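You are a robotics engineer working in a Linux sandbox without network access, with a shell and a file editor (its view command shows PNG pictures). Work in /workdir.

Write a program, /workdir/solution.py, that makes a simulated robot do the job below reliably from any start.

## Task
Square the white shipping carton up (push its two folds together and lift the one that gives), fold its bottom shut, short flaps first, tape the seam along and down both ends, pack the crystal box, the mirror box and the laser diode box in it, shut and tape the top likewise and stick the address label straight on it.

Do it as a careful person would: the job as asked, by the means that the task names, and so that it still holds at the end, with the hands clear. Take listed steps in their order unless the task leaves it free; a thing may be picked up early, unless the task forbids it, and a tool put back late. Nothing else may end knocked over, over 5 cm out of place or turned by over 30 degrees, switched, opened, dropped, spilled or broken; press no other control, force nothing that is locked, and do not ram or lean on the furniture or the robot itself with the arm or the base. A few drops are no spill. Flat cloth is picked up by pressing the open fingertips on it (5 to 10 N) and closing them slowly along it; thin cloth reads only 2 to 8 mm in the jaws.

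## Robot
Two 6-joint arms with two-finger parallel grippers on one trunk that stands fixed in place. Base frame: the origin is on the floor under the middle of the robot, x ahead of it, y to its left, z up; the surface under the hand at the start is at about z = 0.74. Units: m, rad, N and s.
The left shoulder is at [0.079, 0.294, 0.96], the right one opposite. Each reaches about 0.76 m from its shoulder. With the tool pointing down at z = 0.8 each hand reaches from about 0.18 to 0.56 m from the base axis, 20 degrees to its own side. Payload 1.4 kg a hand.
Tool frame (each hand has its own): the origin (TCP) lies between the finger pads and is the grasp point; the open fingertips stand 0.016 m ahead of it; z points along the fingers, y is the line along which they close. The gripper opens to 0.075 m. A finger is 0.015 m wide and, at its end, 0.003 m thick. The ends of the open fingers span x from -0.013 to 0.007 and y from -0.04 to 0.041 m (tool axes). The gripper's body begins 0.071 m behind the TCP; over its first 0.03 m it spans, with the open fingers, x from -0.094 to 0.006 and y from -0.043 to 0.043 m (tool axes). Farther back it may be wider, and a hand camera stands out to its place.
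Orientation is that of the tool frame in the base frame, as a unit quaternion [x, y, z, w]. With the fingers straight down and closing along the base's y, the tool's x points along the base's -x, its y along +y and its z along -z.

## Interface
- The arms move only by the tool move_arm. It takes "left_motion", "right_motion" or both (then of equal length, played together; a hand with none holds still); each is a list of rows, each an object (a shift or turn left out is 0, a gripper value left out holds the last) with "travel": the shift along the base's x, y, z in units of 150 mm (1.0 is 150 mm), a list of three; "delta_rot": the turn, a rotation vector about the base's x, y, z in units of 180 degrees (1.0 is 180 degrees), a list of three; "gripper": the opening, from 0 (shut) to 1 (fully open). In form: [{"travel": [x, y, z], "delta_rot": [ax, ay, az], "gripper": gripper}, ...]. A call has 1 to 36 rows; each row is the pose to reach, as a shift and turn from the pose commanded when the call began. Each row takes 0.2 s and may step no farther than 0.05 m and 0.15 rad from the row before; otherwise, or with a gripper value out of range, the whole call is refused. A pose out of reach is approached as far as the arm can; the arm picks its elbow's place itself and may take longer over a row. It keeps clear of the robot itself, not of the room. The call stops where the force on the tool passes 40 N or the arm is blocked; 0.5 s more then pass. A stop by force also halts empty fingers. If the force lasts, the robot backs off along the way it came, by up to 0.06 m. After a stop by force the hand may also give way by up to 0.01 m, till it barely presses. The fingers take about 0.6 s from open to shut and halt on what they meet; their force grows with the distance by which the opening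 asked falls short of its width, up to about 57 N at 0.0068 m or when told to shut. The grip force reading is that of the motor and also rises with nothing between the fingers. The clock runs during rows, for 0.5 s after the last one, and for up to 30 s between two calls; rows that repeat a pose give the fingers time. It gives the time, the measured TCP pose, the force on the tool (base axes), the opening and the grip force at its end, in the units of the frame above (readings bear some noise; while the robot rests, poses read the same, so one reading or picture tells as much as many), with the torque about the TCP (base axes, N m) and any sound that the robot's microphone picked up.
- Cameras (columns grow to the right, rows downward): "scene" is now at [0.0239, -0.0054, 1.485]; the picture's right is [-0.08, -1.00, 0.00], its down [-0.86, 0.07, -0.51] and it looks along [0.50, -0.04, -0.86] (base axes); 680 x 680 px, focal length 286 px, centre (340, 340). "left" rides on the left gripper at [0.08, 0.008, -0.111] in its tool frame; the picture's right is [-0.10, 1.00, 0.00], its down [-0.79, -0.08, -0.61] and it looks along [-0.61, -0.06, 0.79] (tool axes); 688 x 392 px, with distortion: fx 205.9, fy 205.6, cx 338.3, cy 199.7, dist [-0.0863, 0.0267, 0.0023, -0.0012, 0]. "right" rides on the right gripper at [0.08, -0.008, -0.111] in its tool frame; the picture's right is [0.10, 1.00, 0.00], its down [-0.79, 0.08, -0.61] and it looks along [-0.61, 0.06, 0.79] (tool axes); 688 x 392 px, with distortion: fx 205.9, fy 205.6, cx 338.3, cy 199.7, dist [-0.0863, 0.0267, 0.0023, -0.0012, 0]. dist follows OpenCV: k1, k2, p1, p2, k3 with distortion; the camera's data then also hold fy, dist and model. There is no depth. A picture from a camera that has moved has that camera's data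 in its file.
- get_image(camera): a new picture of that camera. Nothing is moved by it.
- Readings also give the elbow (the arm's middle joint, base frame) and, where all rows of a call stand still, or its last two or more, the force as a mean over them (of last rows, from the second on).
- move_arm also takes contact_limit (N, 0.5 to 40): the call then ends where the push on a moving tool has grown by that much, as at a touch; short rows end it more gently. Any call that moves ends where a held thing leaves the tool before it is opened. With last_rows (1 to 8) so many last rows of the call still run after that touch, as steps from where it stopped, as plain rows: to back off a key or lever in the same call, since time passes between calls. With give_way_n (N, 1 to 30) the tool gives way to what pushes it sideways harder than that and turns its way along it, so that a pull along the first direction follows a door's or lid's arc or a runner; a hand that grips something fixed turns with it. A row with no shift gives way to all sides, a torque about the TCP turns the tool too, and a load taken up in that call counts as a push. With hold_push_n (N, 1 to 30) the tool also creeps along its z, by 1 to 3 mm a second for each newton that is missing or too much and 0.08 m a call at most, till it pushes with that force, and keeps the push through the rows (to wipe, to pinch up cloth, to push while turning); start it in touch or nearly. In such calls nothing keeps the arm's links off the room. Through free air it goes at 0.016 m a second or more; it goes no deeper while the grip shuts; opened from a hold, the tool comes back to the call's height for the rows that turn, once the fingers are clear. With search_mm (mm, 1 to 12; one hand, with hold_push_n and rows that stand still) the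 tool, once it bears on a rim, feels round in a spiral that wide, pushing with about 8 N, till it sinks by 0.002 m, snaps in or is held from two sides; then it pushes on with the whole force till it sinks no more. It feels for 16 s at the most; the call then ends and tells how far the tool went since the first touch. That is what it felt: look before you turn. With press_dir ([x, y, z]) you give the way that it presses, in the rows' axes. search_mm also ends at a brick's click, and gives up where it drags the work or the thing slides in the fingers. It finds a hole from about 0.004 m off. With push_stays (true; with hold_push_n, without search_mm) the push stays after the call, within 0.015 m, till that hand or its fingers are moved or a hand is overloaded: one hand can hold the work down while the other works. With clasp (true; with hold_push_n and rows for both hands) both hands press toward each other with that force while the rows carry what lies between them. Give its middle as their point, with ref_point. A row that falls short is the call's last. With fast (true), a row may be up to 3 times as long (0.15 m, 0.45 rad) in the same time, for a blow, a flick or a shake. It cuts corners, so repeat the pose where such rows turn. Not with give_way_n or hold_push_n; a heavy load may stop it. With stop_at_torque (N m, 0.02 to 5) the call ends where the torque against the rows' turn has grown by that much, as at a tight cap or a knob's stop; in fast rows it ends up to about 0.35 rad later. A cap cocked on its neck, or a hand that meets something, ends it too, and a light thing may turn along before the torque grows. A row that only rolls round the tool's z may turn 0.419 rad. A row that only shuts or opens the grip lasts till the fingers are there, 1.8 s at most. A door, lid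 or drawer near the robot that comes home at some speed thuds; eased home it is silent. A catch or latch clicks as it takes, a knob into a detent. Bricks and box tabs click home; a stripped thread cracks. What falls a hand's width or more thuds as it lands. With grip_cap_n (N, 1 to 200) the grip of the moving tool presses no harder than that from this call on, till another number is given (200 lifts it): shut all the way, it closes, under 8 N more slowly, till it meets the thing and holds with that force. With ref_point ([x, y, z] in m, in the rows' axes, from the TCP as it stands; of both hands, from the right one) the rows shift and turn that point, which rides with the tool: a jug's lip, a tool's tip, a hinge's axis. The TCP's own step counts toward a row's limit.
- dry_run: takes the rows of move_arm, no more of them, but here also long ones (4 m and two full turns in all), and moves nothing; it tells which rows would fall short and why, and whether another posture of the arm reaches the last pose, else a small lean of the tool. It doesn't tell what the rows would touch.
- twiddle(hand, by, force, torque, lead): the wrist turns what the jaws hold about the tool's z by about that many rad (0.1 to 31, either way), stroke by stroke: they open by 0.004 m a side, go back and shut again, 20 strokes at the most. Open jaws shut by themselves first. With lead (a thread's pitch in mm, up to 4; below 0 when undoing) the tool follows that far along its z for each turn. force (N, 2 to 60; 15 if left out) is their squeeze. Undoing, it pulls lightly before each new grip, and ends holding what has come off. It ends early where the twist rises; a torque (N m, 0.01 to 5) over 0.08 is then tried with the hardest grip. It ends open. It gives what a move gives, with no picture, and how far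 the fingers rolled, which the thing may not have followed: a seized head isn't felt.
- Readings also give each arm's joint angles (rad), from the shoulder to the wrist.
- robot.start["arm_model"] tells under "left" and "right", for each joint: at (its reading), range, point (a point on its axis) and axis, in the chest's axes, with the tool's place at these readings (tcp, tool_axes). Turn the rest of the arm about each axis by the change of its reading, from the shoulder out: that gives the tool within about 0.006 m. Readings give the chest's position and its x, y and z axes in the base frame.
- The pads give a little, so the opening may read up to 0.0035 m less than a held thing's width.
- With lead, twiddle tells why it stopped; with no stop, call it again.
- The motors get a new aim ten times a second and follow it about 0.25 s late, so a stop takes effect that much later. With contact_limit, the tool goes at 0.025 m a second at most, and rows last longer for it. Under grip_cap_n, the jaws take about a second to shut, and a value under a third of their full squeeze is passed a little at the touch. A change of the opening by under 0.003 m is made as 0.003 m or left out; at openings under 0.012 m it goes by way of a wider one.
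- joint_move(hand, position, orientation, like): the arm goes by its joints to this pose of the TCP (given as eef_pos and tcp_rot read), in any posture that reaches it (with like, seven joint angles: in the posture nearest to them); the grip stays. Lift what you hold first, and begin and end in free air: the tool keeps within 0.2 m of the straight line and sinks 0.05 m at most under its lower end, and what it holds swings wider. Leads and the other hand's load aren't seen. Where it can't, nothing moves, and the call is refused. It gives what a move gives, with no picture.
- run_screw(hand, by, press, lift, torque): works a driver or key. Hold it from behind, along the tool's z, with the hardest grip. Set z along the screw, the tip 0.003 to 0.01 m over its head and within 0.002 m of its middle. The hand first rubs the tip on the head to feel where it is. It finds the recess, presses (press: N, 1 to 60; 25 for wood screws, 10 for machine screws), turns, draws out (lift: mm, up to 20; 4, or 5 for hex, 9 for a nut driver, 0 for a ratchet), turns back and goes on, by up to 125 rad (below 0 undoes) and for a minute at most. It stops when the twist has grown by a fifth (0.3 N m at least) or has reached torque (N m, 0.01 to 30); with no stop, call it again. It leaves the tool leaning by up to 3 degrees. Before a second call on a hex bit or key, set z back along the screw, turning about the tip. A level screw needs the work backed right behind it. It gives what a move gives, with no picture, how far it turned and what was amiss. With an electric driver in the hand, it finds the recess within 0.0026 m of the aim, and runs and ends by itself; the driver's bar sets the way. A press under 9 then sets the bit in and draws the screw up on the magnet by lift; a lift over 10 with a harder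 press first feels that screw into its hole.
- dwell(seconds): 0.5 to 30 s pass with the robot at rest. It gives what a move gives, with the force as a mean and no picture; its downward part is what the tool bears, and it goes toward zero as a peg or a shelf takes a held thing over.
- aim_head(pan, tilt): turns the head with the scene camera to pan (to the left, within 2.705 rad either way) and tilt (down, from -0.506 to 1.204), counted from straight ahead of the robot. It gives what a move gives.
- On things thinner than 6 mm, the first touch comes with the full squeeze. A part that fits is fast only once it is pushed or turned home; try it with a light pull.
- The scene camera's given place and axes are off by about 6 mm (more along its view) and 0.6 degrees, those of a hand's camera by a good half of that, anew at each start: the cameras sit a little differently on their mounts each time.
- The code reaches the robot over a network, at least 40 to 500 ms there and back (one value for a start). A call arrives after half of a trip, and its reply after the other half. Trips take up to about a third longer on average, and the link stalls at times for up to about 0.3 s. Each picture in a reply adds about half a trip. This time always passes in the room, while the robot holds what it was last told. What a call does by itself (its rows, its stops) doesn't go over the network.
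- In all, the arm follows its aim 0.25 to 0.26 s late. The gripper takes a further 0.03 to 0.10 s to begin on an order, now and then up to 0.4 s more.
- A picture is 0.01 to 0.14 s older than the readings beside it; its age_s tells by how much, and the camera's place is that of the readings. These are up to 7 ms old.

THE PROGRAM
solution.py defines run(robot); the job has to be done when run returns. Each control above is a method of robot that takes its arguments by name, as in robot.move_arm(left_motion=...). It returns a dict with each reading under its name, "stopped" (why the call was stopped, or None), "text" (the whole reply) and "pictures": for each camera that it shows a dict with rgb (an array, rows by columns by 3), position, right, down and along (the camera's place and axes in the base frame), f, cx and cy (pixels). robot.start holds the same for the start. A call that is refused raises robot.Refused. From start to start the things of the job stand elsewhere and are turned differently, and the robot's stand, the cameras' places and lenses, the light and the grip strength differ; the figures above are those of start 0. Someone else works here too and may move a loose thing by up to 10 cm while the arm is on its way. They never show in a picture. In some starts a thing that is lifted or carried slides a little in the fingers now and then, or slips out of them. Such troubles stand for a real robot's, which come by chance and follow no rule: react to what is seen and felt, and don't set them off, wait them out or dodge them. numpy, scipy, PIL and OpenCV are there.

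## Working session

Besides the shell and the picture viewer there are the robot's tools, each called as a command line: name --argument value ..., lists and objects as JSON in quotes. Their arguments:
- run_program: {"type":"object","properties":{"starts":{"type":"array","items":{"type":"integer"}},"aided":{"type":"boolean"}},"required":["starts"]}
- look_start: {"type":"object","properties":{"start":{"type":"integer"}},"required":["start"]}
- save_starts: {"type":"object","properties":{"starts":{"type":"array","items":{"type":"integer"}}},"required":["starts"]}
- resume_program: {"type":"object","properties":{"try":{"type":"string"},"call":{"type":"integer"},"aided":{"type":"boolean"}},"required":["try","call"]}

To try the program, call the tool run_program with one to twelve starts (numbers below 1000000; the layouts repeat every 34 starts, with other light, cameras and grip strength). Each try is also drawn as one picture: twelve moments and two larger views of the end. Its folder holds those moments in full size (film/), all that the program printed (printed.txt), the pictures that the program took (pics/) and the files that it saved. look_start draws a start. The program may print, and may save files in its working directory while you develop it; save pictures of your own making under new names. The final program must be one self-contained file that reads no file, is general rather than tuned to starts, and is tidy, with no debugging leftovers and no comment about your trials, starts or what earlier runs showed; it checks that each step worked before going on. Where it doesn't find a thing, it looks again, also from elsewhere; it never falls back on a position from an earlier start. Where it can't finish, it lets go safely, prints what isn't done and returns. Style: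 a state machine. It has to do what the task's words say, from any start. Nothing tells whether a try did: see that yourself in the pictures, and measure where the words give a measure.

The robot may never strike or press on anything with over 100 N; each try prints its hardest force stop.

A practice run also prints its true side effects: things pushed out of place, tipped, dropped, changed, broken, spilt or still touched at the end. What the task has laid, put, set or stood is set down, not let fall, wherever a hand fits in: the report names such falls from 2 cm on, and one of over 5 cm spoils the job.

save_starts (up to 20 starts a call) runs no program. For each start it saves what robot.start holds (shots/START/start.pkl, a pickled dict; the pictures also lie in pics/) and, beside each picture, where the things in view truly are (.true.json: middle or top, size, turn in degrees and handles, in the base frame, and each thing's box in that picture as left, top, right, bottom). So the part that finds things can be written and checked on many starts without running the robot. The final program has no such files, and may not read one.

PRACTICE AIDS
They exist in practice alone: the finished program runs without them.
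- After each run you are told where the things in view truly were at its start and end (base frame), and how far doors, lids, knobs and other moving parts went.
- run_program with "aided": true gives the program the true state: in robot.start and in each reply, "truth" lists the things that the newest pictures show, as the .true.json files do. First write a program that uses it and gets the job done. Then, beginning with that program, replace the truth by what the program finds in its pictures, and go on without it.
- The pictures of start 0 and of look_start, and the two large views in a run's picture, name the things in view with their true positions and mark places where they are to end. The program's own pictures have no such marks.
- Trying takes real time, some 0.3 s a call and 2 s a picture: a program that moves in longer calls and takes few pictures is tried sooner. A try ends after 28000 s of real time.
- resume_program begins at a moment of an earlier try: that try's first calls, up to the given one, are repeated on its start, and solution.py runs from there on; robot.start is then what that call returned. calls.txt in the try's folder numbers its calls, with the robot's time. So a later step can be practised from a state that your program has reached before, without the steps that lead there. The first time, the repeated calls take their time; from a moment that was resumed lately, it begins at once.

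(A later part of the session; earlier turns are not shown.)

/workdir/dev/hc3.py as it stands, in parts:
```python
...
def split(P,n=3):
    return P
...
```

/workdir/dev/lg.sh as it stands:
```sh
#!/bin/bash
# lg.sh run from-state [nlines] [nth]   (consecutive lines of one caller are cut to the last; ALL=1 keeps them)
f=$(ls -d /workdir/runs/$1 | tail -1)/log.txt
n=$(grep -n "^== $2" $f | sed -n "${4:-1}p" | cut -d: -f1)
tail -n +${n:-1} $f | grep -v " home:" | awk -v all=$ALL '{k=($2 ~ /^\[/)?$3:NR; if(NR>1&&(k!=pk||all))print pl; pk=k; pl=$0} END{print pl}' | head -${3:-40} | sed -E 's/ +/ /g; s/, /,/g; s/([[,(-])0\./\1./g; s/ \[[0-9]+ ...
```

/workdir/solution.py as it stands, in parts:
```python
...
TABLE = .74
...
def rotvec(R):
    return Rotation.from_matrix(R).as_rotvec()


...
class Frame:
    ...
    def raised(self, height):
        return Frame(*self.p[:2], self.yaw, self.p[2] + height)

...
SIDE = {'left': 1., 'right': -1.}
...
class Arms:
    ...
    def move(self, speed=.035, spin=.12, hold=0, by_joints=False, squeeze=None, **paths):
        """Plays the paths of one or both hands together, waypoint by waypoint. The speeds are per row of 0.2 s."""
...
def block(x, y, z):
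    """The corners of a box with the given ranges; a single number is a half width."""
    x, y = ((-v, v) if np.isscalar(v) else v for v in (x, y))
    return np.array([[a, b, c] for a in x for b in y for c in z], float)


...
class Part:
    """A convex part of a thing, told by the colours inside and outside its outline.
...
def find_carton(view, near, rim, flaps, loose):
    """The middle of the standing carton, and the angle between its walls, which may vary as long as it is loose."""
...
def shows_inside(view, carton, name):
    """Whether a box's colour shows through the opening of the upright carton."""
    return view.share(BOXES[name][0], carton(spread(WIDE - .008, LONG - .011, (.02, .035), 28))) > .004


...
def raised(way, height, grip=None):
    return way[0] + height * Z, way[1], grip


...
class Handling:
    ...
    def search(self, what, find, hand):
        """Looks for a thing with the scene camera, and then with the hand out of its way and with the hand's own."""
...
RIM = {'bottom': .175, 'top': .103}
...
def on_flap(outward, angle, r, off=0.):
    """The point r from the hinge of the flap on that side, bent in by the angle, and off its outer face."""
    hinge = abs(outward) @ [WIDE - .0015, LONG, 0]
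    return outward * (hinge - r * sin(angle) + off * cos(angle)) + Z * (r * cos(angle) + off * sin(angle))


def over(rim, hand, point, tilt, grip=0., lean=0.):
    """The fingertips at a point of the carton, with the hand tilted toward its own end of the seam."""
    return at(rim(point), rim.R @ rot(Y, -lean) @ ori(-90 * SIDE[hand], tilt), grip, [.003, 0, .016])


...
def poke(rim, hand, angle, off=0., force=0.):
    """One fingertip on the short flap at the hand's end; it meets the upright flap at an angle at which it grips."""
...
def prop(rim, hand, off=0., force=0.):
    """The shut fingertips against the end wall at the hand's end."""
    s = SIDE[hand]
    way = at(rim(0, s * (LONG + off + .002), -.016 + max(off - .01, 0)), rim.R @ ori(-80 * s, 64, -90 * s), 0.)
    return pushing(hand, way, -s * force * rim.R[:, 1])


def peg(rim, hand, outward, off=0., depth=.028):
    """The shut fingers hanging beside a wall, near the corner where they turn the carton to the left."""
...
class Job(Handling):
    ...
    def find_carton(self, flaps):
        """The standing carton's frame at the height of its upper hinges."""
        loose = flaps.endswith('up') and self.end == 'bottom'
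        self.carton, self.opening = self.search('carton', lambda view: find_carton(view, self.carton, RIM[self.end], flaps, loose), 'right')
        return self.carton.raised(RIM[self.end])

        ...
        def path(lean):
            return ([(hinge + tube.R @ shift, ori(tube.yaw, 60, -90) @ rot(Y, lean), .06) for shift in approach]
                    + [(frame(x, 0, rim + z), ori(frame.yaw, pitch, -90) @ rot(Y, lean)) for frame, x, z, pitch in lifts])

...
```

run_program --starts '[223,227,229,234]' --aided true

```text
start 223: the program ran to its end; ended at 209 s after 113 calls; force stops 0; side effects: none; picture: runs/173_start223/film.png
truly, at the start (base frame, m): crystal box middle [0.378, 0.076, 0.757], turned -38.0 degrees; white shipping carton inside top [0.434, -0.122, 0.818], turned -108.0 degrees; mirror box middle [0.506, 0.037, 0.757], turned -86.0 degrees; laser diode box middle [0.479, 0.206, 0.755], turned -70.0 degrees; address label middle [0.622, 0.098, 0.815], turned -90.0 degrees; white shipping carton back bottom flap middle [0.347, -0.251, 0.751], turned to 0.0 degrees (shut 90.0, open 0.0); white shipping carton front bottom flap middle [0.392, -0.108, 0.742], turned to 0.0 degrees (shut 90.0, open 0.0); white shipping carton left bottom flap middle [0.406, -0.076, 0.748], turned to 0.0 degrees (shut 90.0, open 0.0); white shipping carton back wall middle [0.431, -0.278, 0.751], turned to 178.0 degrees (shut 90.0, open 0.0); white shipping carton left wall middle [0.487, -0.102, 0.748], turned to 2.0 degrees (shut 90.0, open 0.0); white shipping carton back top flap middle [0.516, -0.305, 0.751], turned to 0.0 degrees (shut 90.0, open 0.0); white shipping carton front top flap middle [0.561, -0.162, 0.742], turned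 to 0.0 degrees (shut 90.0, open 0.0); white shipping carton left top flap middle [0.568, -0.127, 0.748], turned to 0.0 degrees (shut 90.0, open 0.0); red tape gun middle [0.539, -0.453, 0.769], turned 17.0 degrees; label feeder middle [0.648, 0.098, 0.777], turned -90.0 degrees
truly, at the end (base frame, m): crystal box middle [0.363, 0.165, 0.757], turned -114.0 degrees; white shipping carton inside top [0.387, -0.069, 0.818], turned -93.0 degrees; mirror box middle [0.396, 0.296, 0.757], turned -91.0 degrees; laser diode box middle [0.479, 0.206, 0.755], turned -70.0 degrees; address label middle [0.622, 0.098, 0.815], turned -90.0 degrees; red tape gun middle [0.404, -0.554, 0.769], turned -111.0 degrees; white shipping carton left bottom flap middle [0.353, 0.048, 0.819], turned to -0.4 degrees (shut 90.0, open 0.0); white shipping carton left wall middle [0.438, 0.044, 0.819], turned to 92.2 degrees (shut 90.0, open 0.0); white shipping carton right bottom flap middle [0.341, -0.175, 0.818], turned to 1.0 degrees (shut 90.0, open 0.0); white shipping carton back bottom flap middle [0.343, -0.06, 0.895], turned to -0.1 degrees (shut 90.0, open 0.0); white shipping carton right wall middle [0.426, -0.18, 0.819], turned to 92.2 degrees (shut 90.0, open 0.0); white shipping carton left top flap middle [0.523, 0.039, 0.819], turned to -0.0 degrees (shut 90.0, open 0.0); white shipping carton back wall middle [0.432, -0.065, 0.895], turned to 87.8 degrees (shut 90.0, open 0.0)
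truly, parts that move: white shipping carton back bottom flap turns from 90 (shut) to 0 (open) degrees: 0 at the start, -0.1 to 0 on the way, -0.1 at the end; white shipping carton front bottom flap turns from 90 (shut) to 0 (open) degrees: 0 at the start, -0.1 to 1 on the way, 1 at the end; white shipping carton left bottom flap turns from 90 (shut) to 0 (open) degrees: 0 at the start, -0.4 to 0.4 on the way, -0.4 at the end; white shipping carton back wall turns from 90 (shut) to 0 (open) degrees: 178 at the start, 45 to 178 on the way, 87.8 at the end; white shipping carton left wall turns from 90 (shut) to 0 (open) degrees: 2 at the start, 2 to 135 on the way, 92.2 at the end; white shipping carton back top flap turns from 90 (shut) to 0 (open) degrees: 0 at the start, 0 to 0.5 on the way, 0.5 at the end; white shipping carton front top flap turns from 90 (shut) to 0 (open) degrees: 0 at the start, 0 to 0.2 on the way, 0.2 at the end; white shipping carton left top flap turns from 90 (shut) to 0 (open) degrees: 0 at the start, 0 to 0 on the way, -0 at the end

start 227: the program ran to its end; ended at 162 s after 85 calls; force stops 0; side effects: none; picture: runs/173_start227/film.png
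truly, at the start (base frame, m): white shipping carton middle [0.395, -0.004, 0.742], turned -113.0 degrees; crystal box middle [0.351, 0.317, 0.757], turned 160.0 degrees; white shipping carton inside top [0.354, 0.013, 0.818], turned -113.0 degrees; mirror box middle [0.438, 0.241, 0.757], turned -12.0 degrees; laser diode box middle [0.276, 0.195, 0.755], turned -55.0 degrees; address label middle [0.53, 0.256, 0.815], turned -91.0 degrees; white shipping carton front bottom flap middle [0.313, 0.03, 0.742], turned to 0.0 degrees (shut 90.0, open 0.0); white shipping carton left bottom flap middle [0.33, 0.061, 0.748], turned to 0.0 degrees (shut 90.0, open 0.0); white shipping carton back bottom flap middle [0.255, -0.108, 0.751], turned to 0.0 degrees (shut 90.0, open 0.0); white shipping carton left wall middle [0.408, 0.028, 0.748], turned to 2.0 degrees (shut 90.0, open 0.0); white shipping carton back wall middle [0.337, -0.142, 0.751], turned to 178.0 degrees (shut 90.0, open 0.0); white shipping carton left top flap middle [0.487, -0.005, 0.748], turned to 0.0 degrees (shut 90.0, open 0.0); white shipping carton front top flap middle [0.477, -0.039, 0.742], turned to 0.0 degrees (shut 90.0, open 0.0); label feeder middle [0.556, 0.256, 0.777], turned -91.0 degrees; white shipping carton back top flap middle [0.419, -0.177, 0.751], turned to 0.0 degrees (shut 90.0, open 0.0); leaflet middle [0.676, -0.064, 0.873], turned -87.0 degrees
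truly, at the end (base frame, m): white shipping carton middle [0.425, -0.071, 0.742], turned -90.0 degrees; crystal box middle [0.351, 0.317, 0.757], turned 160.0 degrees; white shipping carton inside top [0.381, -0.07, 0.818], turned -90.0 degrees; mirror box middle [0.438, 0.241, 0.757], turned -12.0 degrees; laser diode box middle [0.276, 0.195, 0.755], turned -55.0 degrees; address label middle [0.53, 0.256, 0.815], turned -91.0 degrees; red tape gun middle [0.382, -0.546, 0.769], turned -111.0 degrees; white shipping carton left bottom flap middle [0.341, 0.045, 0.819], turned to -0.1 degrees (shut 90.0, open 0.0); white shipping carton left wall middle [0.426, 0.044, 0.819], turned to 92.1 degrees (shut 90.0, open 0.0); white shipping carton right bottom flap middle [0.339, -0.179, 0.819], turned to 0.1 degrees (shut 90.0, open 0.0); label feeder middle [0.556, 0.256, 0.777], turned -91.0 degrees; white shipping carton back bottom flap middle [0.336, -0.064, 0.895], turned to -0.0 degrees (shut 90.0, open 0.0); white shipping carton right wall middle [0.424, -0.179, 0.819], turned to 92.1 degrees (shut 90.0, open 0.0); white shipping carton left top flap middle [0.511, 0.044, 0.819], turned to -0.0 degrees (shut 90.0, open 0.0); white shipping carton back wall middle [0.425, -0.065, 0.895], turned to 87.9 degrees (shut 90.0, open 0.0)
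truly, parts that move: white shipping carton front bottom flap turns from 90 (shut) to 0 (open) degrees: 0 at the start, 0 to 0.9 on the way, 0.9 at the end; white shipping carton left bottom flap turns from 90 (shut) to 0 (open) degrees: 0 at the start, -0.1 to 0.4 on the way, -0.1 at the end; white shipping carton back bottom flap turns from 90 (shut) to 0 (open) degrees: 0 at the start, 0 to 0 on the way, -0 at the end; white shipping carton left wall turns from 90 (shut) to 0 (open) degrees: 2 at the start, 2 to 135 on the way, 92.1 at the end; white shipping carton back wall turns from 90 (shut) to 0 (open) degrees: 178 at the start, 45 to 178 on the way, 87.9 at the end; white shipping carton left top flap turns from 90 (shut) to 0 (open) degrees: 0 at the start, 0 to 0 on the way, -0 at the end; white shipping carton front top flap turns from 90 (shut) to 0 (open) degrees: 0 at the start, 0 to 0.1 on the way, 0.1 at the end; white shipping carton back top flap turns from 90 (shut) to 0 (open) degrees: 0 at the start, 0 to 0.5 on the way, 0.5 at the end

start 229: the program ran to its end; ended at 261 s after 129 calls; force stops 0; side effects: none; picture: runs/173_start229/film.png
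truly, at the start (base frame, m): crystal box middle [0.397, 0.147, 0.757], turned -160.0 degrees; white shipping carton inside top [0.485, -0.056, 0.818], turned -103.0 degrees; mirror box middle [0.549, 0.171, 0.757], turned -31.0 degrees; laser diode box middle [0.5, 0.272, 0.755], turned 18.0 degrees; address label middle [0.686, 0.099, 0.815], turned -83.0 degrees; white shipping carton back bottom flap middle [0.407, -0.191, 0.751], turned to 0.0 degrees (shut 90.0, open 0.0); white shipping carton front bottom flap middle [0.442, -0.046, 0.742], turned to 0.0 degrees (shut 90.0, open 0.0); white shipping carton right bottom flap middle [0.403, -0.227, 0.744], turned to -0.0 degrees (shut 90.0, open 0.0); white shipping carton left bottom flap middle [0.453, -0.012, 0.748], turned to 0.0 degrees (shut 90.0, open 0.0); white shipping carton back wall middle [0.494, -0.212, 0.751], turned to 178.0 degrees (shut 90.0, open 0.0); white shipping carton left wall middle [0.536, -0.032, 0.748], turned to 2.0 degrees (shut 90.0, open 0.0); white shipping carton back top flap middle [0.58, -0.232, 0.751], turned to 0.0 degrees (shut 90.0, open 0.0); label feeder middle [0.712, 0.102, 0.777], turned -83.0 degrees; white shipping carton left top flap middle [0.619, -0.051, 0.748], turned to 0.0 degrees (shut 90.0, open 0.0); white shipping carton front top flap middle [0.615, -0.086, 0.742], turned to 0.0 degrees (shut 90.0, open 0.0)
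truly, at the end (base frame, m): white shipping carton middle [0.43, -0.069, 0.742], turned -88.0 degrees; crystal box middle [0.431, 0.154, 0.757], turned -87.0 degrees; white shipping carton inside top [0.385, -0.071, 0.818], turned -88.0 degrees; mirror box middle [0.549, 0.171, 0.757], turned -31.0 degrees; laser diode box middle [0.5, 0.272, 0.755], turned 18.0 degrees; address label middle [0.686, 0.099, 0.815], turned -83.0 degrees; red tape gun middle [0.387, -0.55, 0.769], turned -111.0 degrees; white shipping carton left bottom flap middle [0.342, 0.044, 0.819], turned to -1.1 degrees (shut 90.0, open 0.0); white shipping carton left wall middle [0.427, 0.045, 0.819], turned to 92.2 degrees (shut 90.0, open 0.0); white shipping carton right bottom flap middle [0.348, -0.181, 0.819], turned to -0.1 degrees (shut 90.0, open 0.0); white shipping carton back bottom flap middle [0.341, -0.066, 0.895], turned to 0.1 degrees (shut 90.0, open 0.0); white shipping carton right wall middle [0.433, -0.178, 0.819], turned to 92.2 degrees (shut 90.0, open 0.0); white shipping carton left top flap middle [0.512, 0.048, 0.819], turned to 0.0 degrees (shut 90.0, open 0.0); white shipping carton back wall middle [0.43, -0.063, 0.895], turned to 87.8 degrees (shut 90.0, open 0.0)
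truly, parts that move: white shipping carton back bottom flap turns from 90 (shut) to 0 (open) degrees: 0 at the start, 0 to 0.1 on the way, 0.1 at the end; white shipping carton front bottom flap turns from 90 (shut) to 0 (open) degrees: 0 at the start, 0 to 1.3 on the way, 1.2 at the end; white shipping carton right bottom flap turns from 90 (shut) to 0 (open) degrees: -0 at the start, -0.1 to -0 on the way, -0.1 at the end; white shipping carton left bottom flap turns from 90 (shut) to 0 (open) degrees: 0 at the start, -1.2 to 0.4 on the way, -1.1 at the end; white shipping carton back wall turns from 90 (shut) to 0 (open) degrees: 178 at the start, 45 to 178 on the way, 87.8 at the end; white shipping carton left wall turns from 90 (shut) to 0 (open) degrees: 2 at the start, 2 to 135 on the way, 92.2 at the end; white shipping carton back top flap turns from 90 (shut) to 0 (open) degrees: 0 at the start, 0 to 0.5 on the way, 0.3 at the end; white shipping carton left top flap turns from 90 (shut) to 0 (open) degrees: 0 at the start, 0 to 0 on the way, 0 at the end
square_up: the fold did not give

start 234: the program ran to its end; ended at 175 s after 99 calls; force stops 0; side effects: none; picture: runs/173_start234/film.png
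truly, at the start (base frame, m): white shipping carton middle [0.46, -0.092, 0.742], turned -83.0 degrees; crystal box middle [0.415, 0.219, 0.757], turned -165.0 degrees; white shipping carton inside top [0.416, -0.098, 0.818], turned -83.0 degrees; mirror box middle [0.327, 0.182, 0.757], turned -108.0 degrees; laser diode box middle [0.435, 0.098, 0.755], turned -30.0 degrees; address label middle [0.602, 0.1, 0.815], turned -103.0 degrees; white shipping carton front bottom flap middle [0.372, -0.103, 0.742], turned to 0.0 degrees (shut 90.0, open 0.0); white shipping carton left bottom flap middle [0.372, -0.068, 0.748], turned to 0.0 degrees (shut 90.0, open 0.0); white shipping carton back bottom flap middle [0.39, -0.252, 0.751], turned to 0.0 degrees (shut 90.0, open 0.0); white shipping carton left wall middle [0.456, -0.058, 0.748], turned to 2.0 degrees (shut 90.0, open 0.0); white shipping carton back wall middle [0.479, -0.241, 0.751], turned to 178.0 degrees (shut 90.0, open 0.0); white shipping carton left top flap middle [0.54, -0.047, 0.748], turned to 0.0 degrees (shut 90.0, open 0.0); white shipping carton front top flap middle [0.548, -0.082, 0.742], turned to 0.0 degrees (shut 90.0, open 0.0); white shipping carton back top flap middle [0.567, -0.23, 0.751], turned to 0.0 degrees (shut 90.0, open 0.0); label feeder middle [0.627, 0.094, 0.777], turned -103.0 degrees; red tape gun middle [0.45, -0.479, 0.769], turned 4.0 degrees
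truly, at the end (base frame, m): white shipping carton middle [0.422, -0.076, 0.742], turned -95.0 degrees; crystal box middle [0.415, 0.219, 0.757], turned -165.0 degrees; mirror box middle [0.327, 0.182, 0.757], turned -108.0 degrees; laser diode box middle [0.337, 0.316, 0.755], turned -62.0 degrees; address label middle [0.602, 0.1, 0.815], turned -103.0 degrees; red tape gun middle [0.383, -0.551, 0.769], turned -110.0 degrees; white shipping carton left bottom flap middle [0.347, 0.046, 0.819], turned to -0.2 degrees (shut 90.0, open 0.0); white shipping carton right bottom flap middle [0.328, -0.177, 0.819], turned to -0.0 degrees (shut 90.0, open 0.0); white shipping carton left wall middle [0.432, 0.038, 0.819], turned to 92.2 degrees (shut 90.0, open 0.0); white shipping carton back bottom flap middle [0.334, -0.063, 0.896], turned to -0.3 degrees (shut 90.0, open 0.0); white shipping carton right wall middle [0.413, -0.185, 0.819], turned to 92.2 degrees (shut 90.0, open 0.0); white shipping carton left top flap middle [0.516, 0.03, 0.819], turned to 1.3 degrees (shut 90.0, open 0.0); white shipping carton back wall middle [0.422, -0.07, 0.895], turned to 87.8 degrees (shut 90.0, open 0.0); white shipping carton right top flap middle [0.497, -0.192, 0.819], turned to -0.0 degrees (shut 90.0, open 0.0)
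truly, parts that move: white shipping carton front bottom flap turns from 90 (shut) to 0 (open) degrees: 0 at the start, 0 to 1.8 on the way, 1.3 at the end; white shipping carton left bottom flap turns from 90 (shut) to 0 (open) degrees: 0 at the start, -0.3 to 0.4 on the way, -0.2 at the end; white shipping carton back bottom flap turns from 90 (shut) to 0 (open) degrees: 0 at the start, -0.3 to 0 on the way, -0.3 at the end; white shipping carton left wall turns from 90 (shut) to 0 (open) degrees: 2 at the start, 2 to 135 on the way, 92.2 at the end; white shipping carton back wall turns from 90 (shut) to 0 (open) degrees: 178 at the start, 45 to 178 on the way, 87.8 at the end; white shipping carton left top flap turns from 90 (shut) to 0 (open) degrees: 0 at the start, 0 to 4.6 on the way, 1.3 at the end; white shipping carton front top flap turns from 90 (shut) to 0 (open) degrees: 0 at the start, 0 to 0.1 on the way, 0.1 at the end; white shipping carton back top flap turns from 90 (shut) to 0 (open) degrees: 0 at the start, -1.7 to 0 on the way, -1.3 at the end
```

```bash
cd /workdir && ALL=1 dev/lg.sh '173_start229' 'square_up' 60 | grep -v "ODD\|STOP" | head -56; echo; ALL=1 dev/lg.sh '173_start223' 'square_up' 16 | grep -v "ODD\|STOP"; echo; ALL=1 dev/lg.sh '166_start212' 'square_up' 30 | grep -v "ODD" | cut -c1-200 | head -30
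```

```text
== square_up bottom call 79 t 134 | C[.528,-.066,.742] y-103 rz0.744 w2
 ? find_tube False None T(.528,-.066,-13.0)
 ? find_flat (.423,-.166,.5) T(.528,-.066,-13.0)
 81 :1411 l e[-3,10,-3] F[2,-4,-4] g0 r e[-1,-1,1] F[0,0,-1] g75 | C[.528,-.066,.742] y-103 rz0.744 w2
 82 :1412 l e[-5,5,-4] F[1,-2,-2] g0 r e[1,0,2] F[0,0,-1] g75 | C[.528,-.066,.742] y-103 rz0.744 w2
 83 :1413 l e[-5,5,6] F[6,-8,-12] g0 r e[2,0,3] F[0,0,-1] g75 | C[.528,-.066,.742] y-103 rz0.744 w2
 84 :1418 l e[-5,6,-1] F[3,-4,-6] g0 r e[1,-15,-1] F[0,2,1] g75 | C[.528,-.066,.742] y-103 rz0.744 w2
 85 :1420 l e[-6,4,0] F[3,-10,-7] g0 r e[-1,2,-2] F[0,6,1] g75 | C[.528,-.066,.742] y-103 rz0.768 w2
 86 :1420 l e[-7,1,2] F[3,-19,-6] g0 LAG102 r e[5,8,6] a5 F[0,17,-3] g75 LAG108 | C[.528,-.066,.742] y-103 rz0.775 w2
 87 :1420 l e[-6,4,0] F[3,-10,-6] g0 r e[3,2,0] F[0,7,0] g75 LAG48 | C[.528,-.066,.742] y-103 rz0.782 w2
 88 :1421 l e[-6,5,-1] F[3,-6,-6] g0 r e[1,-45,-3] a10 F[0,7,0] g75 | C[.528,-.066,.742] y-103 rz0.827 w2
 89 :1418 l e[-6,6,-1] F[4,-6,-7] g0 r e[1,-15,1] F[0,2,-1] g75 | C[.528,-.066,.742] y-103 rz0.746 w2
 90 :1420 l e[-7,5,0] F[4,-11,-7] g0 r e[0,3,-1] F[0,6,1] g75 | C[.528,-.066,.742] y-103 rz0.768 w2
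 91 :1420 l e[-7,4,1] F[4,-22,-7] g0 LAG82 r e[5,10,5] a5 F[0,17,-2] g75 LAG107 | C[.528,-.066,.742] y-103 rz0.774 w2
 92 :1420 l e[-6,6,0] F[4,-13,-7] g0 r e[3,3,0] F[0,7,0] g75 LAG46 | C[.528,-.066,.742] y-103 rz0.782 w2
 93 :1421 l e[-5,6,-1] F[3,-7,-6] g0 r e[2,-44,-2] a10 F[0,7,-1] g75 | C[.528,-.066,.742] y-103 rz0.828 w2
 94 :1418 l e[-6,8,-1] F[4,-8,-7] g0 r e[1,-14,3] F[0,2,-2] g75 | C[.528,-.066,.742] y-103 rz0.747 w2
 95 :1420 l e[-6,6,-1] F[4,-12,-7] g0 r e[1,1,-1] F[0,6,1] g75 | C[.528,-.066,.742] y-103 rz0.784 w2
 96 :1420 l e[-7,4,1] F[3,-23,-6] g0 LAG83 r e[7,9,11] a5 F[0,19,-5] g75 LAG119 | C[.528,-.066,.742] y-103 rz0.794 w2
 97 :1420 l e[-6,6,0] F[4,-13,-6] g0 r e[4,-1,2] F[0,8,-1] g75 LAG50 | C[.528,-.066,.742] y-103 rz0.799 w2
 98 :1421 l e[-5,6,-1] F[3,-7,-6] g0 r e[2,-44,-2] a10 F[0,7,0] g75 | C[.528,-.066,.742] y-103 rz0.827 w2
 99 :1425 l e[-4,6,-1] F[3,-4,-6] g0 r e[1,-1,2] F[0,0,-1] g75 | C[.528,-.066,.742] y-103 rz0.743 w2
!! square_up Failed('the fold did not give')
 100 :938 r e[0,0,1] F[0,0,0] g75 | C[.528,-.066,.742] y-103 rz0.743 w2
 101 :941 r e[0,0,1] F[0,0,0] g75 | C[.528,-.066,.742] y-103 rz0.743 w2
 102 :943 r e[-2,0,-3] F[0,0,2] g75 | C[.528,-.066,.742] y-103 rz0.743 w2
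 104 :938 l e[0,0,0] F[0,0,0] g0 | C[.528,-.066,.742] y-103 rz0.743 w2
 105 :941 l e[0,-5,4] F[0,0,-1] g12 | C[.528,-.066,.742] y-103 rz0.744 w2
 106 :943 l e[0,-1,-1] F[0,1,1] g12 | C[.528,-.066,.742] y-103 rz0.744 w2
== check_square bottom call 107 t 202 | C[.528,-.066,.742] y-103 rz0.744 w2
== slide_flat bottom call 108 t 202 | C[.528,-.066,.742] y-103 rz0.744 w2
 ? find_flat (.424,-.168,.9) T(.528,-.066,-13.0)
== square_up bottom call 109 t 202 | C[.528,-.066,.742] y-103 rz0.744 w2
 ? find_tube False None T(.528,-.066,-13.0)
 ? find_flat (.424,-.168,.9) T(.528,-.066,-13.0)
 111 :1411 l e[-5,5,-4] F[1,-2,-2] g0 r e[-1,2,3] F[0,0,-1] g75 | C[.528,-.066,.742] y-103 rz0.744 w2
 112 :1412 l e[-6,4,-5] F[1,-1,-2] g0 r e[0,-2,4] F[0,0,-2] g75 | C[.528,-.066,.742] y-103 rz0.744 w2
 113 :1413 l e[-6,4,6] F[6,-8,-12] g0 r e[1,-1,2] F[0,0,-1] g75 | C[.528,-.066,.742] y-103 rz0.744 w2
 114 :1418 l e[-6,4,-1] F[3,-4,-6] g0 r e[1,-17,-1] F[0,3,1] g75 | C[.528,-.066,.742] y-103 rz0.744 w2
 115 :1420 l e[-7,3,1] F[3,-9,-6] g0 r e[-1,1,-1] F[0,6,1] g75 | C[.528,-.066,.742] y-103 rz0.769 w2
 116 :1420 l e[-8,0,2] F[3,-19,-6] g0 LAG102 r e[4,12,9] a6 F[0,17,-5] g75 LAG105 | C[.528,-.066,.742] y-103 rz0.766 w18
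 117 :1420 l e[-5,2,0] F[2,-9,-5] g0 r e[3,4,-3] F[-1,7,2] g75 | C[.528,-.066,.742] y-103 rz0.767 w19
 118 :1421 l e[-4,4,0] F[2,-5,-5] g0 r e[2,-21,-3] F[0,3,0] g75 | C[.528,-.066,.742] y-103 rz0.797 w46
 119 :1427 l e[-4,4,0] F[2,-4,-5] g0 r e[2,-11,0] F[0,2,-1] g75 m18 | C[.528,-.066,.742] y-103 rz0.819 w88
 120 :1428 r e[1,-8,-1] F[0,2,-1] g75 | C[.528,-.066,.742] y-103 rz0.822 w91
 121 :1435 r e[0,-4,-2] F[0,1,-8] g75 | C[.528,-.066,.742] y-103 rz0.819 w89
 122 :1430 l e[-2,2,-2] F[0,0,0] g0 | C[.528,-.066,.742] y-103 rz0.819 w88
 123 :1440 r e[-1,2,0] F[0,2,-8] g75 | C[.528,-.066,.742] y-103 rz0.798 w135
 125 :1442 r e[0,2,-3] F[0,-1,1] g75 | C[.528,-.066,.742] y-103 rz0.819 w93
 126 :1443 r e[1,-3,-1] F[0,0,0] g75 | C[.528,-.066,.742] y-103 rz0.819 w92
== check_square bottom call 127 t 260 | C[.528,-.066,.742] y-103 rz0.819 w92
 ? find_tube False ('(.430,-.070,1.6)',92.9) T(.528,-.066,-13.0)
== stand_up bottom call 129 t 260 | C[.528,-.066,.742] y-103 rz0.819 w92
END C[.528,-.066,.742] y-103 rz0.819 w92 {'left': [-.1,1.5,-.4,-3.6,.1,-.4,-14.8,1.1,8.4],'right': [-.4,-.5,2.3,-1.2,1.0,-1.7,8.3,-1.7,.8]}

== square_up bottom call 93 t 153 | C[.476,-.135,.742] y-108 rz0.744 w2
 ? find_tube False None T(.476,-.135,-18.0)
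 ? find_flat (.419,-.168,-3.3) T(.476,-.135,-18.0)
 95 :1411 l e[-5,4,-5] F[1,-1,-1] g0 r e[-2,-1,1] F[0,0,-1] g75 | C[.476,-.135,.742] y-108 rz0.744 w2
 96 :1412 l e[-4,2,-5] F[0,0,0] g0 r e[-1,-1,3] F[0,0,-2] g75 | C[.476,-.135,.742] y-108 rz0.744 w2
 97 :1413 l e[-5,3,6] F[4,-6,-10] g0 r e[4,0,6] F[0,0,-3] g75 | C[.476,-.135,.742] y-108 rz0.744 w2
 98 :1418 l e[-5,3,0] F[2,-3,-4] g0 r e[1,-18,1] F[0,3,-1] g75 | C[.476,-.135,.742] y-108 rz0.744 w2
 99 :1420 l e[-5,1,1] F[2,-8,-4] g0 r e[1,0,-3] F[0,6,2] g75 | C[.476,-.135,.742] y-108 rz0.766 w2
 100 :1420 l e[-5,-1,3] F[1,-18,-4] g0 LAG93 r e[7,10,6] a6 F[1,17,-2] g75 LAG102 | C[.476,-.135,.742] y-108 rz0.763 w16
 101 :1420 l e[-3,2,1] F[1,-9,-4] g0 r e[4,5,0] F[0,7,0] g75 | C[.476,-.135,.742] y-108 rz0.768 w20
 102 :1421 l e[-3,3,0] F[1,-5,-4] g0 r e[0,-22,-3] a5 F[0,4,0] g75 | C[.476,-.135,.742] y-108 rz0.796 w45
 103 :1427 l e[-3,3,0] F[2,-4,-4] g0 r e[1,-11,1] F[0,2,-1] g75 m14 | C[.476,-.135,.742] y-108 rz0.819 w88
 104 :1428 r e[0,-7,-1] F[0,2,-1] g75 | C[.476,-.135,.742] y-108 rz0.82 w91
 105 :1435 r e[0,-1,1] F[0,1,-9] g75 | C[.476,-.135,.742] y-108 rz0.819 w91
 106 :1430 l e[-2,-1,-5] F[-1,2,3] g0 | C[.476,-.135,.742] y-108 rz0.819 w90
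 107 :1440 r e[1,2,4] F[0,2,-9] g75 | C[.476,-.135,.742] y-108 rz0.798 w135

== square_up bottom call 79 t 118 | C[.42,-.096,.742] y-90 rz0.744 w2
 ? find_tube False None T(.420,-.096,.0)
 ? find_flat (.420,-.170,.3) T(.420,-.096,.0)
 81 :1390 l e[-4,5,-6] F[0,0,0] g0 r e[-2,0,0] F[0,0,0] g74 | C[.42,-.096,.742] y-90 rz0.744 w2
 82 :1391 l e[-4,5,-5] F[0,-1,-1] g0 r e[1,1,3] F[0,0,-2] g74 | C[.42,-.096,.742] y-90 rz0.744 w2
 83 :1392 l e[-5,5,7] F[7,-9,-14] g0 r e[2,0,3] F[0,0,-1] g74 | C[.42,-.096,.742] y-90 rz0.744 w2
 84 :1397 l e[-5,5,0] F[3,-4,-7] g0 r e[4,-15,1] F[0,2,-1] g74 | C[.421,-.085,.742] y-90 rz0.744 w2
 85 :1399 l e[-6,3,1] F[3,-10,-7] g0 r e[0,4,-1] F[0,6,1] g74 | C[.421,-.083,.75] y-90 t4 rz0.767 w2
 STOP {'stopped': 'stopped in row 9 (left hand): the force on the tool passed its limit at 40 N (the readings are from after the stop); the commanded pose is now the meas
 86 :1399 l e[0,0,0] F[0,0,0] g0 r e[0,0,0] F[0,0,0] g74 stopped in row 9 (left hand): the force on the tool passed its limit at 40 N (the readings are from after the sto
!! square_up Failed('the arm was stopped (stopped in row 9 (left hand): the force on the tool passed its limit at 40 N (the readings are from after the stop); the command
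 87 :940 r e[0,7,1] F[0,-1,0] g74 | C[.42,-.085,.743] y-92 t1 rz0.744 w2
 88 :943 r e[0,7,1] F[0,-1,0] g74 | C[.417,-.087,.743] y-94 t1 w2
 89 :945 r e[-5,12,-3] F[0,-2,2] g74 | C[.412,-.088,.744] y-97 t1 rz0.743 w2
 91 :940 l e[0,-2,2] F[0,0,0] g0 | C[.406,-.093,.745] y-100 t2 rz0.743 w2
 92 :943 l e[-1,-3,2] F[0,1,0] g12 | C[.404,-.099,.748] y-101 t3 rz0.743 w3
 93 :945 l e[-3,-6,0] F[-1,3,3] g12 | C[.393,-.094,.742] y-100 rz0.743 w2
== check_square bottom call 94 t 147 | C[.393,-.094,.742] y-100 rz0.744 w2
== slide_flat bottom call 95 t 147 | C[.393,-.094,.742] y-100 rz0.744 w2
 ? find_flat (.381,-.167,-9.4) T(.393,-.094,-10.0)
 97 :1300 l e[-4,-5,4] F[1,0,-1] g0 r e[-1,0,1] F[0,0,-1] g0 | C[.393,-.094,.742] y-100 rz0.744 w2
```

```bash
cd /workdir && sed -n 334,433p dev/final_2.py; cat dev/ed.py; grep -n "grid = np.stack\|^OVERTURNED_GUN\|self.opening = self.search\|raised(poke(rim, hand, 85)\|65 if side\|arms.move(.012, .08, hold=1\|self.boxes = {name: box\|(q == inside)" src/*.py
```

```text
        self.move(speed,
                  **{h: [(self.goal[h][0] + s,) for s in np.reshape(shift, (-1, 3))] for h, shift in shifts.items()})

    def fingers(self, hand, grip, squeeze=None):
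        self.move(hold=2, squeeze=squeeze, **{hand: [(None, None, grip, self.lead[hand])]})

    def resync(self, *hands, within=.008):
        """Clears what a stop has left over: in free air the hands are aimed just their leads beyond where they are."""
        for h in hands:
            p, R = tool_pose(h, joints(h, *self.reading(h)) + self.lead[h])
            if np.linalg.norm(p
                              - self.aim[h][0]) > within or np.linalg.norm(rotvec(R @ self.aim[h][1].T)) > 4.5 * within:
                self.aim[h] = p, R
                self.slacken(h)


# ---------------------------------------------------------------- seeing


def ramp(value, low, high):
    return np.clip((value - low) / (high - low), 0, 1)


def sample(image, uv):
    flat = np.asarray(uv, np.float32).reshape(-1, np.shape(uv)[-2], 2)
    out = cv2.remap(image, flat[..., 0], flat[..., 1], cv2.INTER_LINEAR, borderMode=cv2.BORDER_CONSTANT)
    return out.reshape(np.shape(uv)[:-1] + image.shape[2:])


def block(x, y, z):
    """The corners of a box with the given ranges; a single number is a half width."""
    x, y = ((-v, v) if np.isscalar(v) else v for v in (x, y))
    return np.array([[a, b, c] for a in x for b in y for c in z], float)


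def spread(x, y, z, count=6):
    """Points spread evenly through a block."""
    corners = block(x, y, np.ravel(z))
    return corners.min(0) + np.ptp(corners, axis=0) * np.array(list(np.ndindex(count, count, count))) / (count - 1)


def disc(x, y, radius, heights):
    return np.array([[x + radius * cos(a), y + radius * sin(a), z] for a in range(0, 360, 20) for z in heights])


class Part:
    """A convex part of a thing, told by the colours inside and outside its outline.

    Where the outline runs inside the hull of `hidden`, something may cover it, and it isn't used.
    """

    def __init__(self, corners, inside, outside, hidden=None):
        self.corners, self.inside, self.outside, self.hidden = corners, inside, outside, hidden


def camera_pose(shot, mount):
    """The place and axes of a camera that is shifted and turned by mount from where it is said to be."""
    R = Rotation.from_matrix(np.column_stack([shot[k] for k in ('right', 'down', 'along')])).as_matrix()
    return np.array(shot['position']) + R @ mount[:3], R @ turn(mount[3:])


class View:
    """A picture with its camera."""

    def __init__(self, shot, p, R):
        self.shot, self.rgb, self.p, self.R = shot, np.asarray(shot['rgb'], np.float32), p, R
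        self.focal = np.array([shot['f'], shot.get('fy', shot['f'])], float)
        self.centre = np.array([shot['cx'], shot['cy']], float) - .5
        self.dist = np.array(shot.get('dist', np.zeros(5)), float)
        self.colours = {}

    def as_from(self, p, R):
        """Moves points so that they show in this view as they would from another place and axes."""
        return lambda points: self.p + (points - p) @ R @ self.R.T

    def px(self, points):
        c = (np.asarray(points) - self.p) @ self.R
        xy = c[..., :2] / np.maximum(c[..., 2:], 1e-3)
        if self.dist.any():
            k1, k2, p1, p2, k3 = self.dist
            x, y = xy[..., 0], xy[..., 1]
            r2 = x * x + y * y
            k = 1 + r2 * (k1 + r2 * (k2 + r2 * k3))
            xy = np.stack([x * k + 2 * p1 * x * y + p2 * (r2 + 2 * x * x),
                           y * k + p1 * (r2 + 2 * y * y) + 2 * p2 * x * y], -1)
        return xy * self.focal + self.centre

    def ground(self, uv, z):
        """The points at height z that are seen at these pixels."""
        K = np.array([[self.focal[0], 0, self.centre[0]], [0, self.focal[1], self.centre[1]], [0, 0, 1]])
        xy = cv2.undistortPoints(np.asarray(uv, float).reshape(-1, 1, 2), K, self.dist).reshape(-1, 2)
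        rays = np.column_stack([xy, np.ones(len(xy))]) @ self.R.T
        return self.p + rays * ((z - self.p[2]) / rays[:, 2:])

    def sort_colours(self, white, wood):
        """Makes a map from 0 to 1 for each colour that matters, given how the card and the table look."""
        r, g, b = np.moveaxis((self.rgb + 4) / (white + 4), 2, 0)
        wr, wg, wb = (wood + 4) / (white + 4)
        pale = np.log(b / r / (wb / wr)) / np.log(wr / wb)
        tint = np.log(g / r) - (1 - np.clip(pale, -1, 1)) * np.log(wg / wr)
import glob
def sub(a,b,files='/workdir/src/*.py',all=False):
    hits=[f for f in sorted(glob.glob(files)) if a in open(f).read()]
    if not hits or (not all and (len(hits)>1 or open(hits[0]).read().count(a)>1)): print('!! SUB',len(hits),a[:90]); return
    for f in hits:
        s=open(f).read(); open(f,'w').write(s.replace(a,b))
def between(a,b,new):
    """replace from the start of a up to the start of b (b=None: end of file)"""
    hits=[f for f in sorted(glob.glob('/workdir/src/*.py')) if a in open(f).read()]
    if len(hits)!=1: print('!! BETWEEN',len(hits),a[:90]); return
    s=open(hits[0]).read(); i=s.index(a); k=len(s) if b is None else s.find(b,i+1)
    if k<0: print('!! BETWEEN end',b); return
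    open(hits[0],'w').write(s[:i]+new+s[k:])
src/20_arms.py:48:        return q if (q == inside).all() else least_squares(misses, inside, bounds=(low - .001, high + .001), max_nfev=12).x
src/40_things.py:23:OVERTURNED_GUN = [Part(block((-.058, .058), (-.012, .008), (.015, .043)), 'red', 'not red'),
src/40_things.py:275:    grid = np.stack(np.meshgrid(np.arange(-.4, 1., .005), np.arange(-1., .8, .005), [TABLE], indexing='ij'), -1)[:, :, 0]
src/62_setup.py:302:        self.carton, self.opening = self.search('carton', lambda view: find_carton(view, self.carton, RIM[self.end], flaps, loose), 'right')
src/62_setup.py:471:            arms.move(.015, **{hand: [raised(poke(rim, hand, 85), .01), raised(poke(rim, hand, 55), .045), poke(rim, hand, 20, .06)],
src/62_setup.py:500:            return over(rim, 'left', on_flap(side * X, angle, .056, off) + y * Y, 65 if side > 0 else 86, grip, side * angle)
src/64_tape.py:126:        arms.move(.012, .08, hold=1, **{h: [peg(stage, h, s * outward, -.002) for stage in stages] for h, s in SIDE.items()})
src/64_tape.py:202:        self.boxes = {name: box for name, box in self.boxes.items() if not any(shows_inside(v, self.carton, name) for v in views)}
```

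```bash
cd /workdir && sed -n 23,24p src/40_things.py; sed -n 471,472p src/62_setup.py; grep -n "4.5 \* within" src/20_arms.py; grep -n "self.move(speed, \*\*{h: \[(self.goal" src/20_arms.py;  grep -n -A1 "hold=1, \*\*{h: \[peg(stage" src/64_tape.py; grep -n -A1 "arms.track(9., 2" src/6*.py
```

```text
OVERTURNED_GUN = [Part(block((-.058, .058), (-.012, .008), (.015, .043)), 'red', 'not red'),
                  Part(np.array([[.058, .012, .055], [.058, -.04, .055], [.155, -.04, .055], [.232, .035, .055]]), 'grey', 'not grey')]
            arms.move(.015, **{hand: [raised(poke(rim, hand, 85), .01), raised(poke(rim, hand, 55), .045), poke(rim, hand, 20, .06)],
                               other: [prop(rim, other, .002), prop(rim, other, .01), prop(rim, other, .05)]})
200:            if np.linalg.norm(p - self.aim[h][0]) > within or np.linalg.norm(rotvec(R @ self.aim[h][1].T)) > 4.5 * within:
191:        self.move(speed, **{h: [(self.goal[h][0] + s,) for s in np.reshape(shift, (-1, 3))] for h, shift in shifts.items()})
126:        arms.move(.012, .08, hold=1, **{h: [peg(stage, h, s * outward, -.002) for stage in stages] for h, s in SIDE.items()})
127-        arms.move(.015, **{h: [peg(stages[-1], h, s * outward, .014), raised(peg(stages[-1], h, s * outward, .014), .08)] for h, s in SIDE.items()})
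src/62_setup.py:284:        arms.track(9., 2, .01, **{h: [(p + arms.pose(h)[0] - path[1][0], R) for p, R, _ in path[1:]] for h, path in paths.items()})
src/62_setup.py-285-        arms.shift(.02, left=[.02 * Z, .08 * Z], right=[.02 * Z, .08 * Z])
```

```bash
cd /workdir && python3 - <<'E'
import sys; sys.path.insert(0,'dev'); from ed import *
sub("""        return q if (q == inside).all() else least_squares(misses, inside, bounds=(low - .001, high + .001), max_nfev=12).x
""","""        if (q == inside).all():
            return q
        return least_squares(misses, inside, bounds=(low - .001, high + .001), max_nfev=12).x
""")
sub("""OVERTURNED_GUN = [Part(block((-.058, .058), (-.012, .008), (.015, .043)), 'red', 'not red'),
                  Part(np.array([[.058, .012, .055], [.058, -.04, .055], [.155, -.04, .055], [.232, .035, .055]]), 'grey', 'not grey')]
""","""GUN_PLATE = np.array([[.058, .012, .055], [.058, -.04, .055], [.155, -.04, .055], [.232, .035, .055]])
OVERTURNED_GUN = [Part(block((-.058, .058), (-.012, .008), (.015, .043)), 'red', 'not red'),
                  Part(GUN_PLATE, 'grey', 'not grey')]
""")
sub("""    grid = np.stack(np.meshgrid(np.arange(-.4, 1., .005), np.arange(-1., .8, .005), [TABLE], indexing='ij'), -1)[:, :, 0]
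""","""    x, y = np.meshgrid(np.arange(-.4, 1., .005), np.arange(-1., .8, .005), indexing='ij')
    grid = np.stack([x, y, np.full_like(x, TABLE)], -1)
""")
sub("""        self.carton, self.opening = self.search('carton', lambda view: find_carton(view, self.carton, RIM[self.end], flaps, loose), 'right')
""","""        self.carton, self.opening = self.search(
            'carton', lambda view: find_carton(view, self.carton, RIM[self.end], flaps, loose), 'right')
""")
sub("""            arms.move(.015, **{hand: [raised(poke(rim, hand, 85), .01), raised(poke(rim, hand, 55), .045), poke(rim, hand, 20, .06)],
                               other: [prop(rim, other, .002), prop(rim, other, .01), prop(rim, other, .05)]})
""","""            away = [raised(poke(rim, hand, 85), .01), raised(poke(rim, hand, 55), .045), poke(rim, hand, 20, .06)]
            arms.move(.015, **{hand: away, other: [prop(rim, other, off) for off in (.002, .01, .05)]})
""")
sub("""            return over(rim, 'left', on_flap(side * X, angle, .056, off) + y * Y, 65 if side > 0 else 86, grip, side * angle)
""","""            point = on_flap(side * X, angle, .056, off) + y * Y
            return over(rim, 'left', point, 65 if side > 0 else 86, grip, side * angle)
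""")
sub("""        arms.move(.012, .08, hold=1, **{h: [peg(stage, h, s * outward, -.002) for stage in stages] for h, s in SIDE.items()})
        arms.move(.015, **{h: [peg(stages[-1], h, s * outward, .014), raised(peg(stages[-1], h, s * outward, .014), .08)] for h, s in SIDE.items()})
""","""        strokes = {h: [peg(stage, h, s * outward, -.002) for stage in stages] for h, s in SIDE.items()}
        arms.move(.012, .08, hold=1, **strokes)
        clear = {h: peg(stages[-1], h, s * outward, .014) for h, s in SIDE.items()}
        arms.move(.015, **{h: [way, raised(way, .08)] for h, way in clear.items()})
""")
sub("""        self.boxes = {name: box for name, box in self.boxes.items() if not any(shows_inside(v, self.carton, name) for v in views)}
""","""        self.boxes = {name: box for name, box in self.boxes.items()
                      if not any(shows_inside(view, self.carton, name) for view in views)}
""")
sub("""            if np.linalg.norm(p - self.aim[h][0]) > within or np.linalg.norm(rotvec(R @ self.aim[h][1].T)) > 4.5 * within:
""","""            shift, twist = p - self.aim[h][0], rotvec(R @ self.aim[h][1].T)
            if np.linalg.norm(shift) > within or np.linalg.norm(twist) > 4.5 * within:
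""")
sub("""        self.move(speed, **{h: [(self.goal[h][0] + s,) for s in np.reshape(shift, (-1, 3))] for h, shift in shifts.items()})
""","""        paths = {h: [(self.goal[h][0] + s,) for s in np.reshape(shift, (-1, 3))] for h, shift in shifts.items()}
        self.move(speed, **paths)
""")
E
python3 dev/build.py final && python3 dev/unused.py; awk 'length>120' solution.py; diff dev/final_2.py solution.py | grep -c '^[<>]'
cat runs/1[4-7]*/printed.txt | cut -c1-75 | sed -E 's/row [0-9]+/row N/' | sort | uniq -c | sort -rn | head -40; ls runs/171_start224/pics | grep left.png | tail -6
```

```text
unused run
undefined set()
46
     61 The job is at its end.
     21 tape: the arm was stopped (stopped in row N (right hand): the held thing l
     21 square_up: the fold did not give
     17 The job is done.
     14 fold_short_flaps: a short flap does not go down
     12 survey: the table with the carton is not in view
     11 pack: the mirror box is not to be seen
     10 pack: the arm was stopped (stopped in row N (left hand): the held thing lef
      9 tape: the arm was stopped (stopped in row N (right hand): the held thing le
      8 tape: the tape gun had to be dragged within reach
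      7 tape: the arm was stopped (stopped in row N (right hand): the arm was block
      7 pack: something is in the way to the laser diode box
      5 tape: the tape gun is no longer where it was
      5 square_up: the arm was stopped (stopped in row N (left hand): the force on 
      4 pack: the laser diode box is not in the fingers
      3 pack: the mirror box is not in the fingers
      3 pack: the crystal box is not in the fingers
      2 tip_over: the carton has slipped from between the hands
      2 tape: the arm was stopped (stopped in row N (right hand): the force on the 
      2 return_gun: the arm was stopped (stopped in row N (right hand): the held th
      2 make_room: the laser diode box is not in the fingers
      2 clear_gun: the arm was stopped (stopped in row N (right hand): the held thi
      2 Traceback (most recent call last):
      2 Not done: tape (bottom) and all that follows it.
      2 Not done: pack (top) and all that follows it.
      2 Not done: fold_short_flaps (top) and all that follows it.
      1 tape: the arm was stopped (stopped in row N (right hand): the arm was bloc
      1 stick_label: the label is still on the feeder
      1 return_gun: the tape gun is no longer where it was
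      1 return_gun: the arm was stopped (stopped in row N (right hand): the held t
      1 pack: the arm was stopped (stopped in row N (left hand): the held thing le
      1 pack: the arm was stopped (stopped in row N (left hand): the force on the t
      1 pack: the arm was stopped (stopped in row N (left hand): the arm was blocke
      1 make_room: the mirror box is not in the fingers
      1 make_room: the arm was stopped (stopped in row N (left hand): the held thin
      1 TypeError: 'NoneType' object is not subscriptable
      1 Not done: the label is askew by 8 degrees.
      1 Not done: survey (bottom) and all that follows it.
      1 Not done: slide_flat (bottom) and all that follows it.
      1 KeyError: 'white shipping carton'
442_left.png
456_left.png
683_left.png
691_left.png
702_left.png
710_left.png
```

```bash
cd /workdir && python3 - <<'E'
import cv2,numpy as np,glob
d='runs/171_start224/pics/'
num=lambda f:int(f.split('/')[-1].split('_')[0])
a=[cv2.imread(d+f'{n}_left.png')[:300,150:530] for n in (683,691,702,710)]
sc=[f for f in sorted(glob.glob(d+'*scene.png'),key=num) if num(f)>675]
print([num(f) for f in sc])
b=[cv2.resize(cv2.imread(f)[220:370,190:380],(380,300)) for f in (sc[1],sc[2],sc[3],sc[-3])]
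cv2.imwrite('/tmp/t.png',np.vstack([np.hstack(a),np.hstack(b)]))
E
grep -l "label is askew" runs/*/printed.txt
```

```text
[679, 680, 681, 697, 698, 699, 700, 711, 731, 732]
runs/150_start177/printed.txt
```

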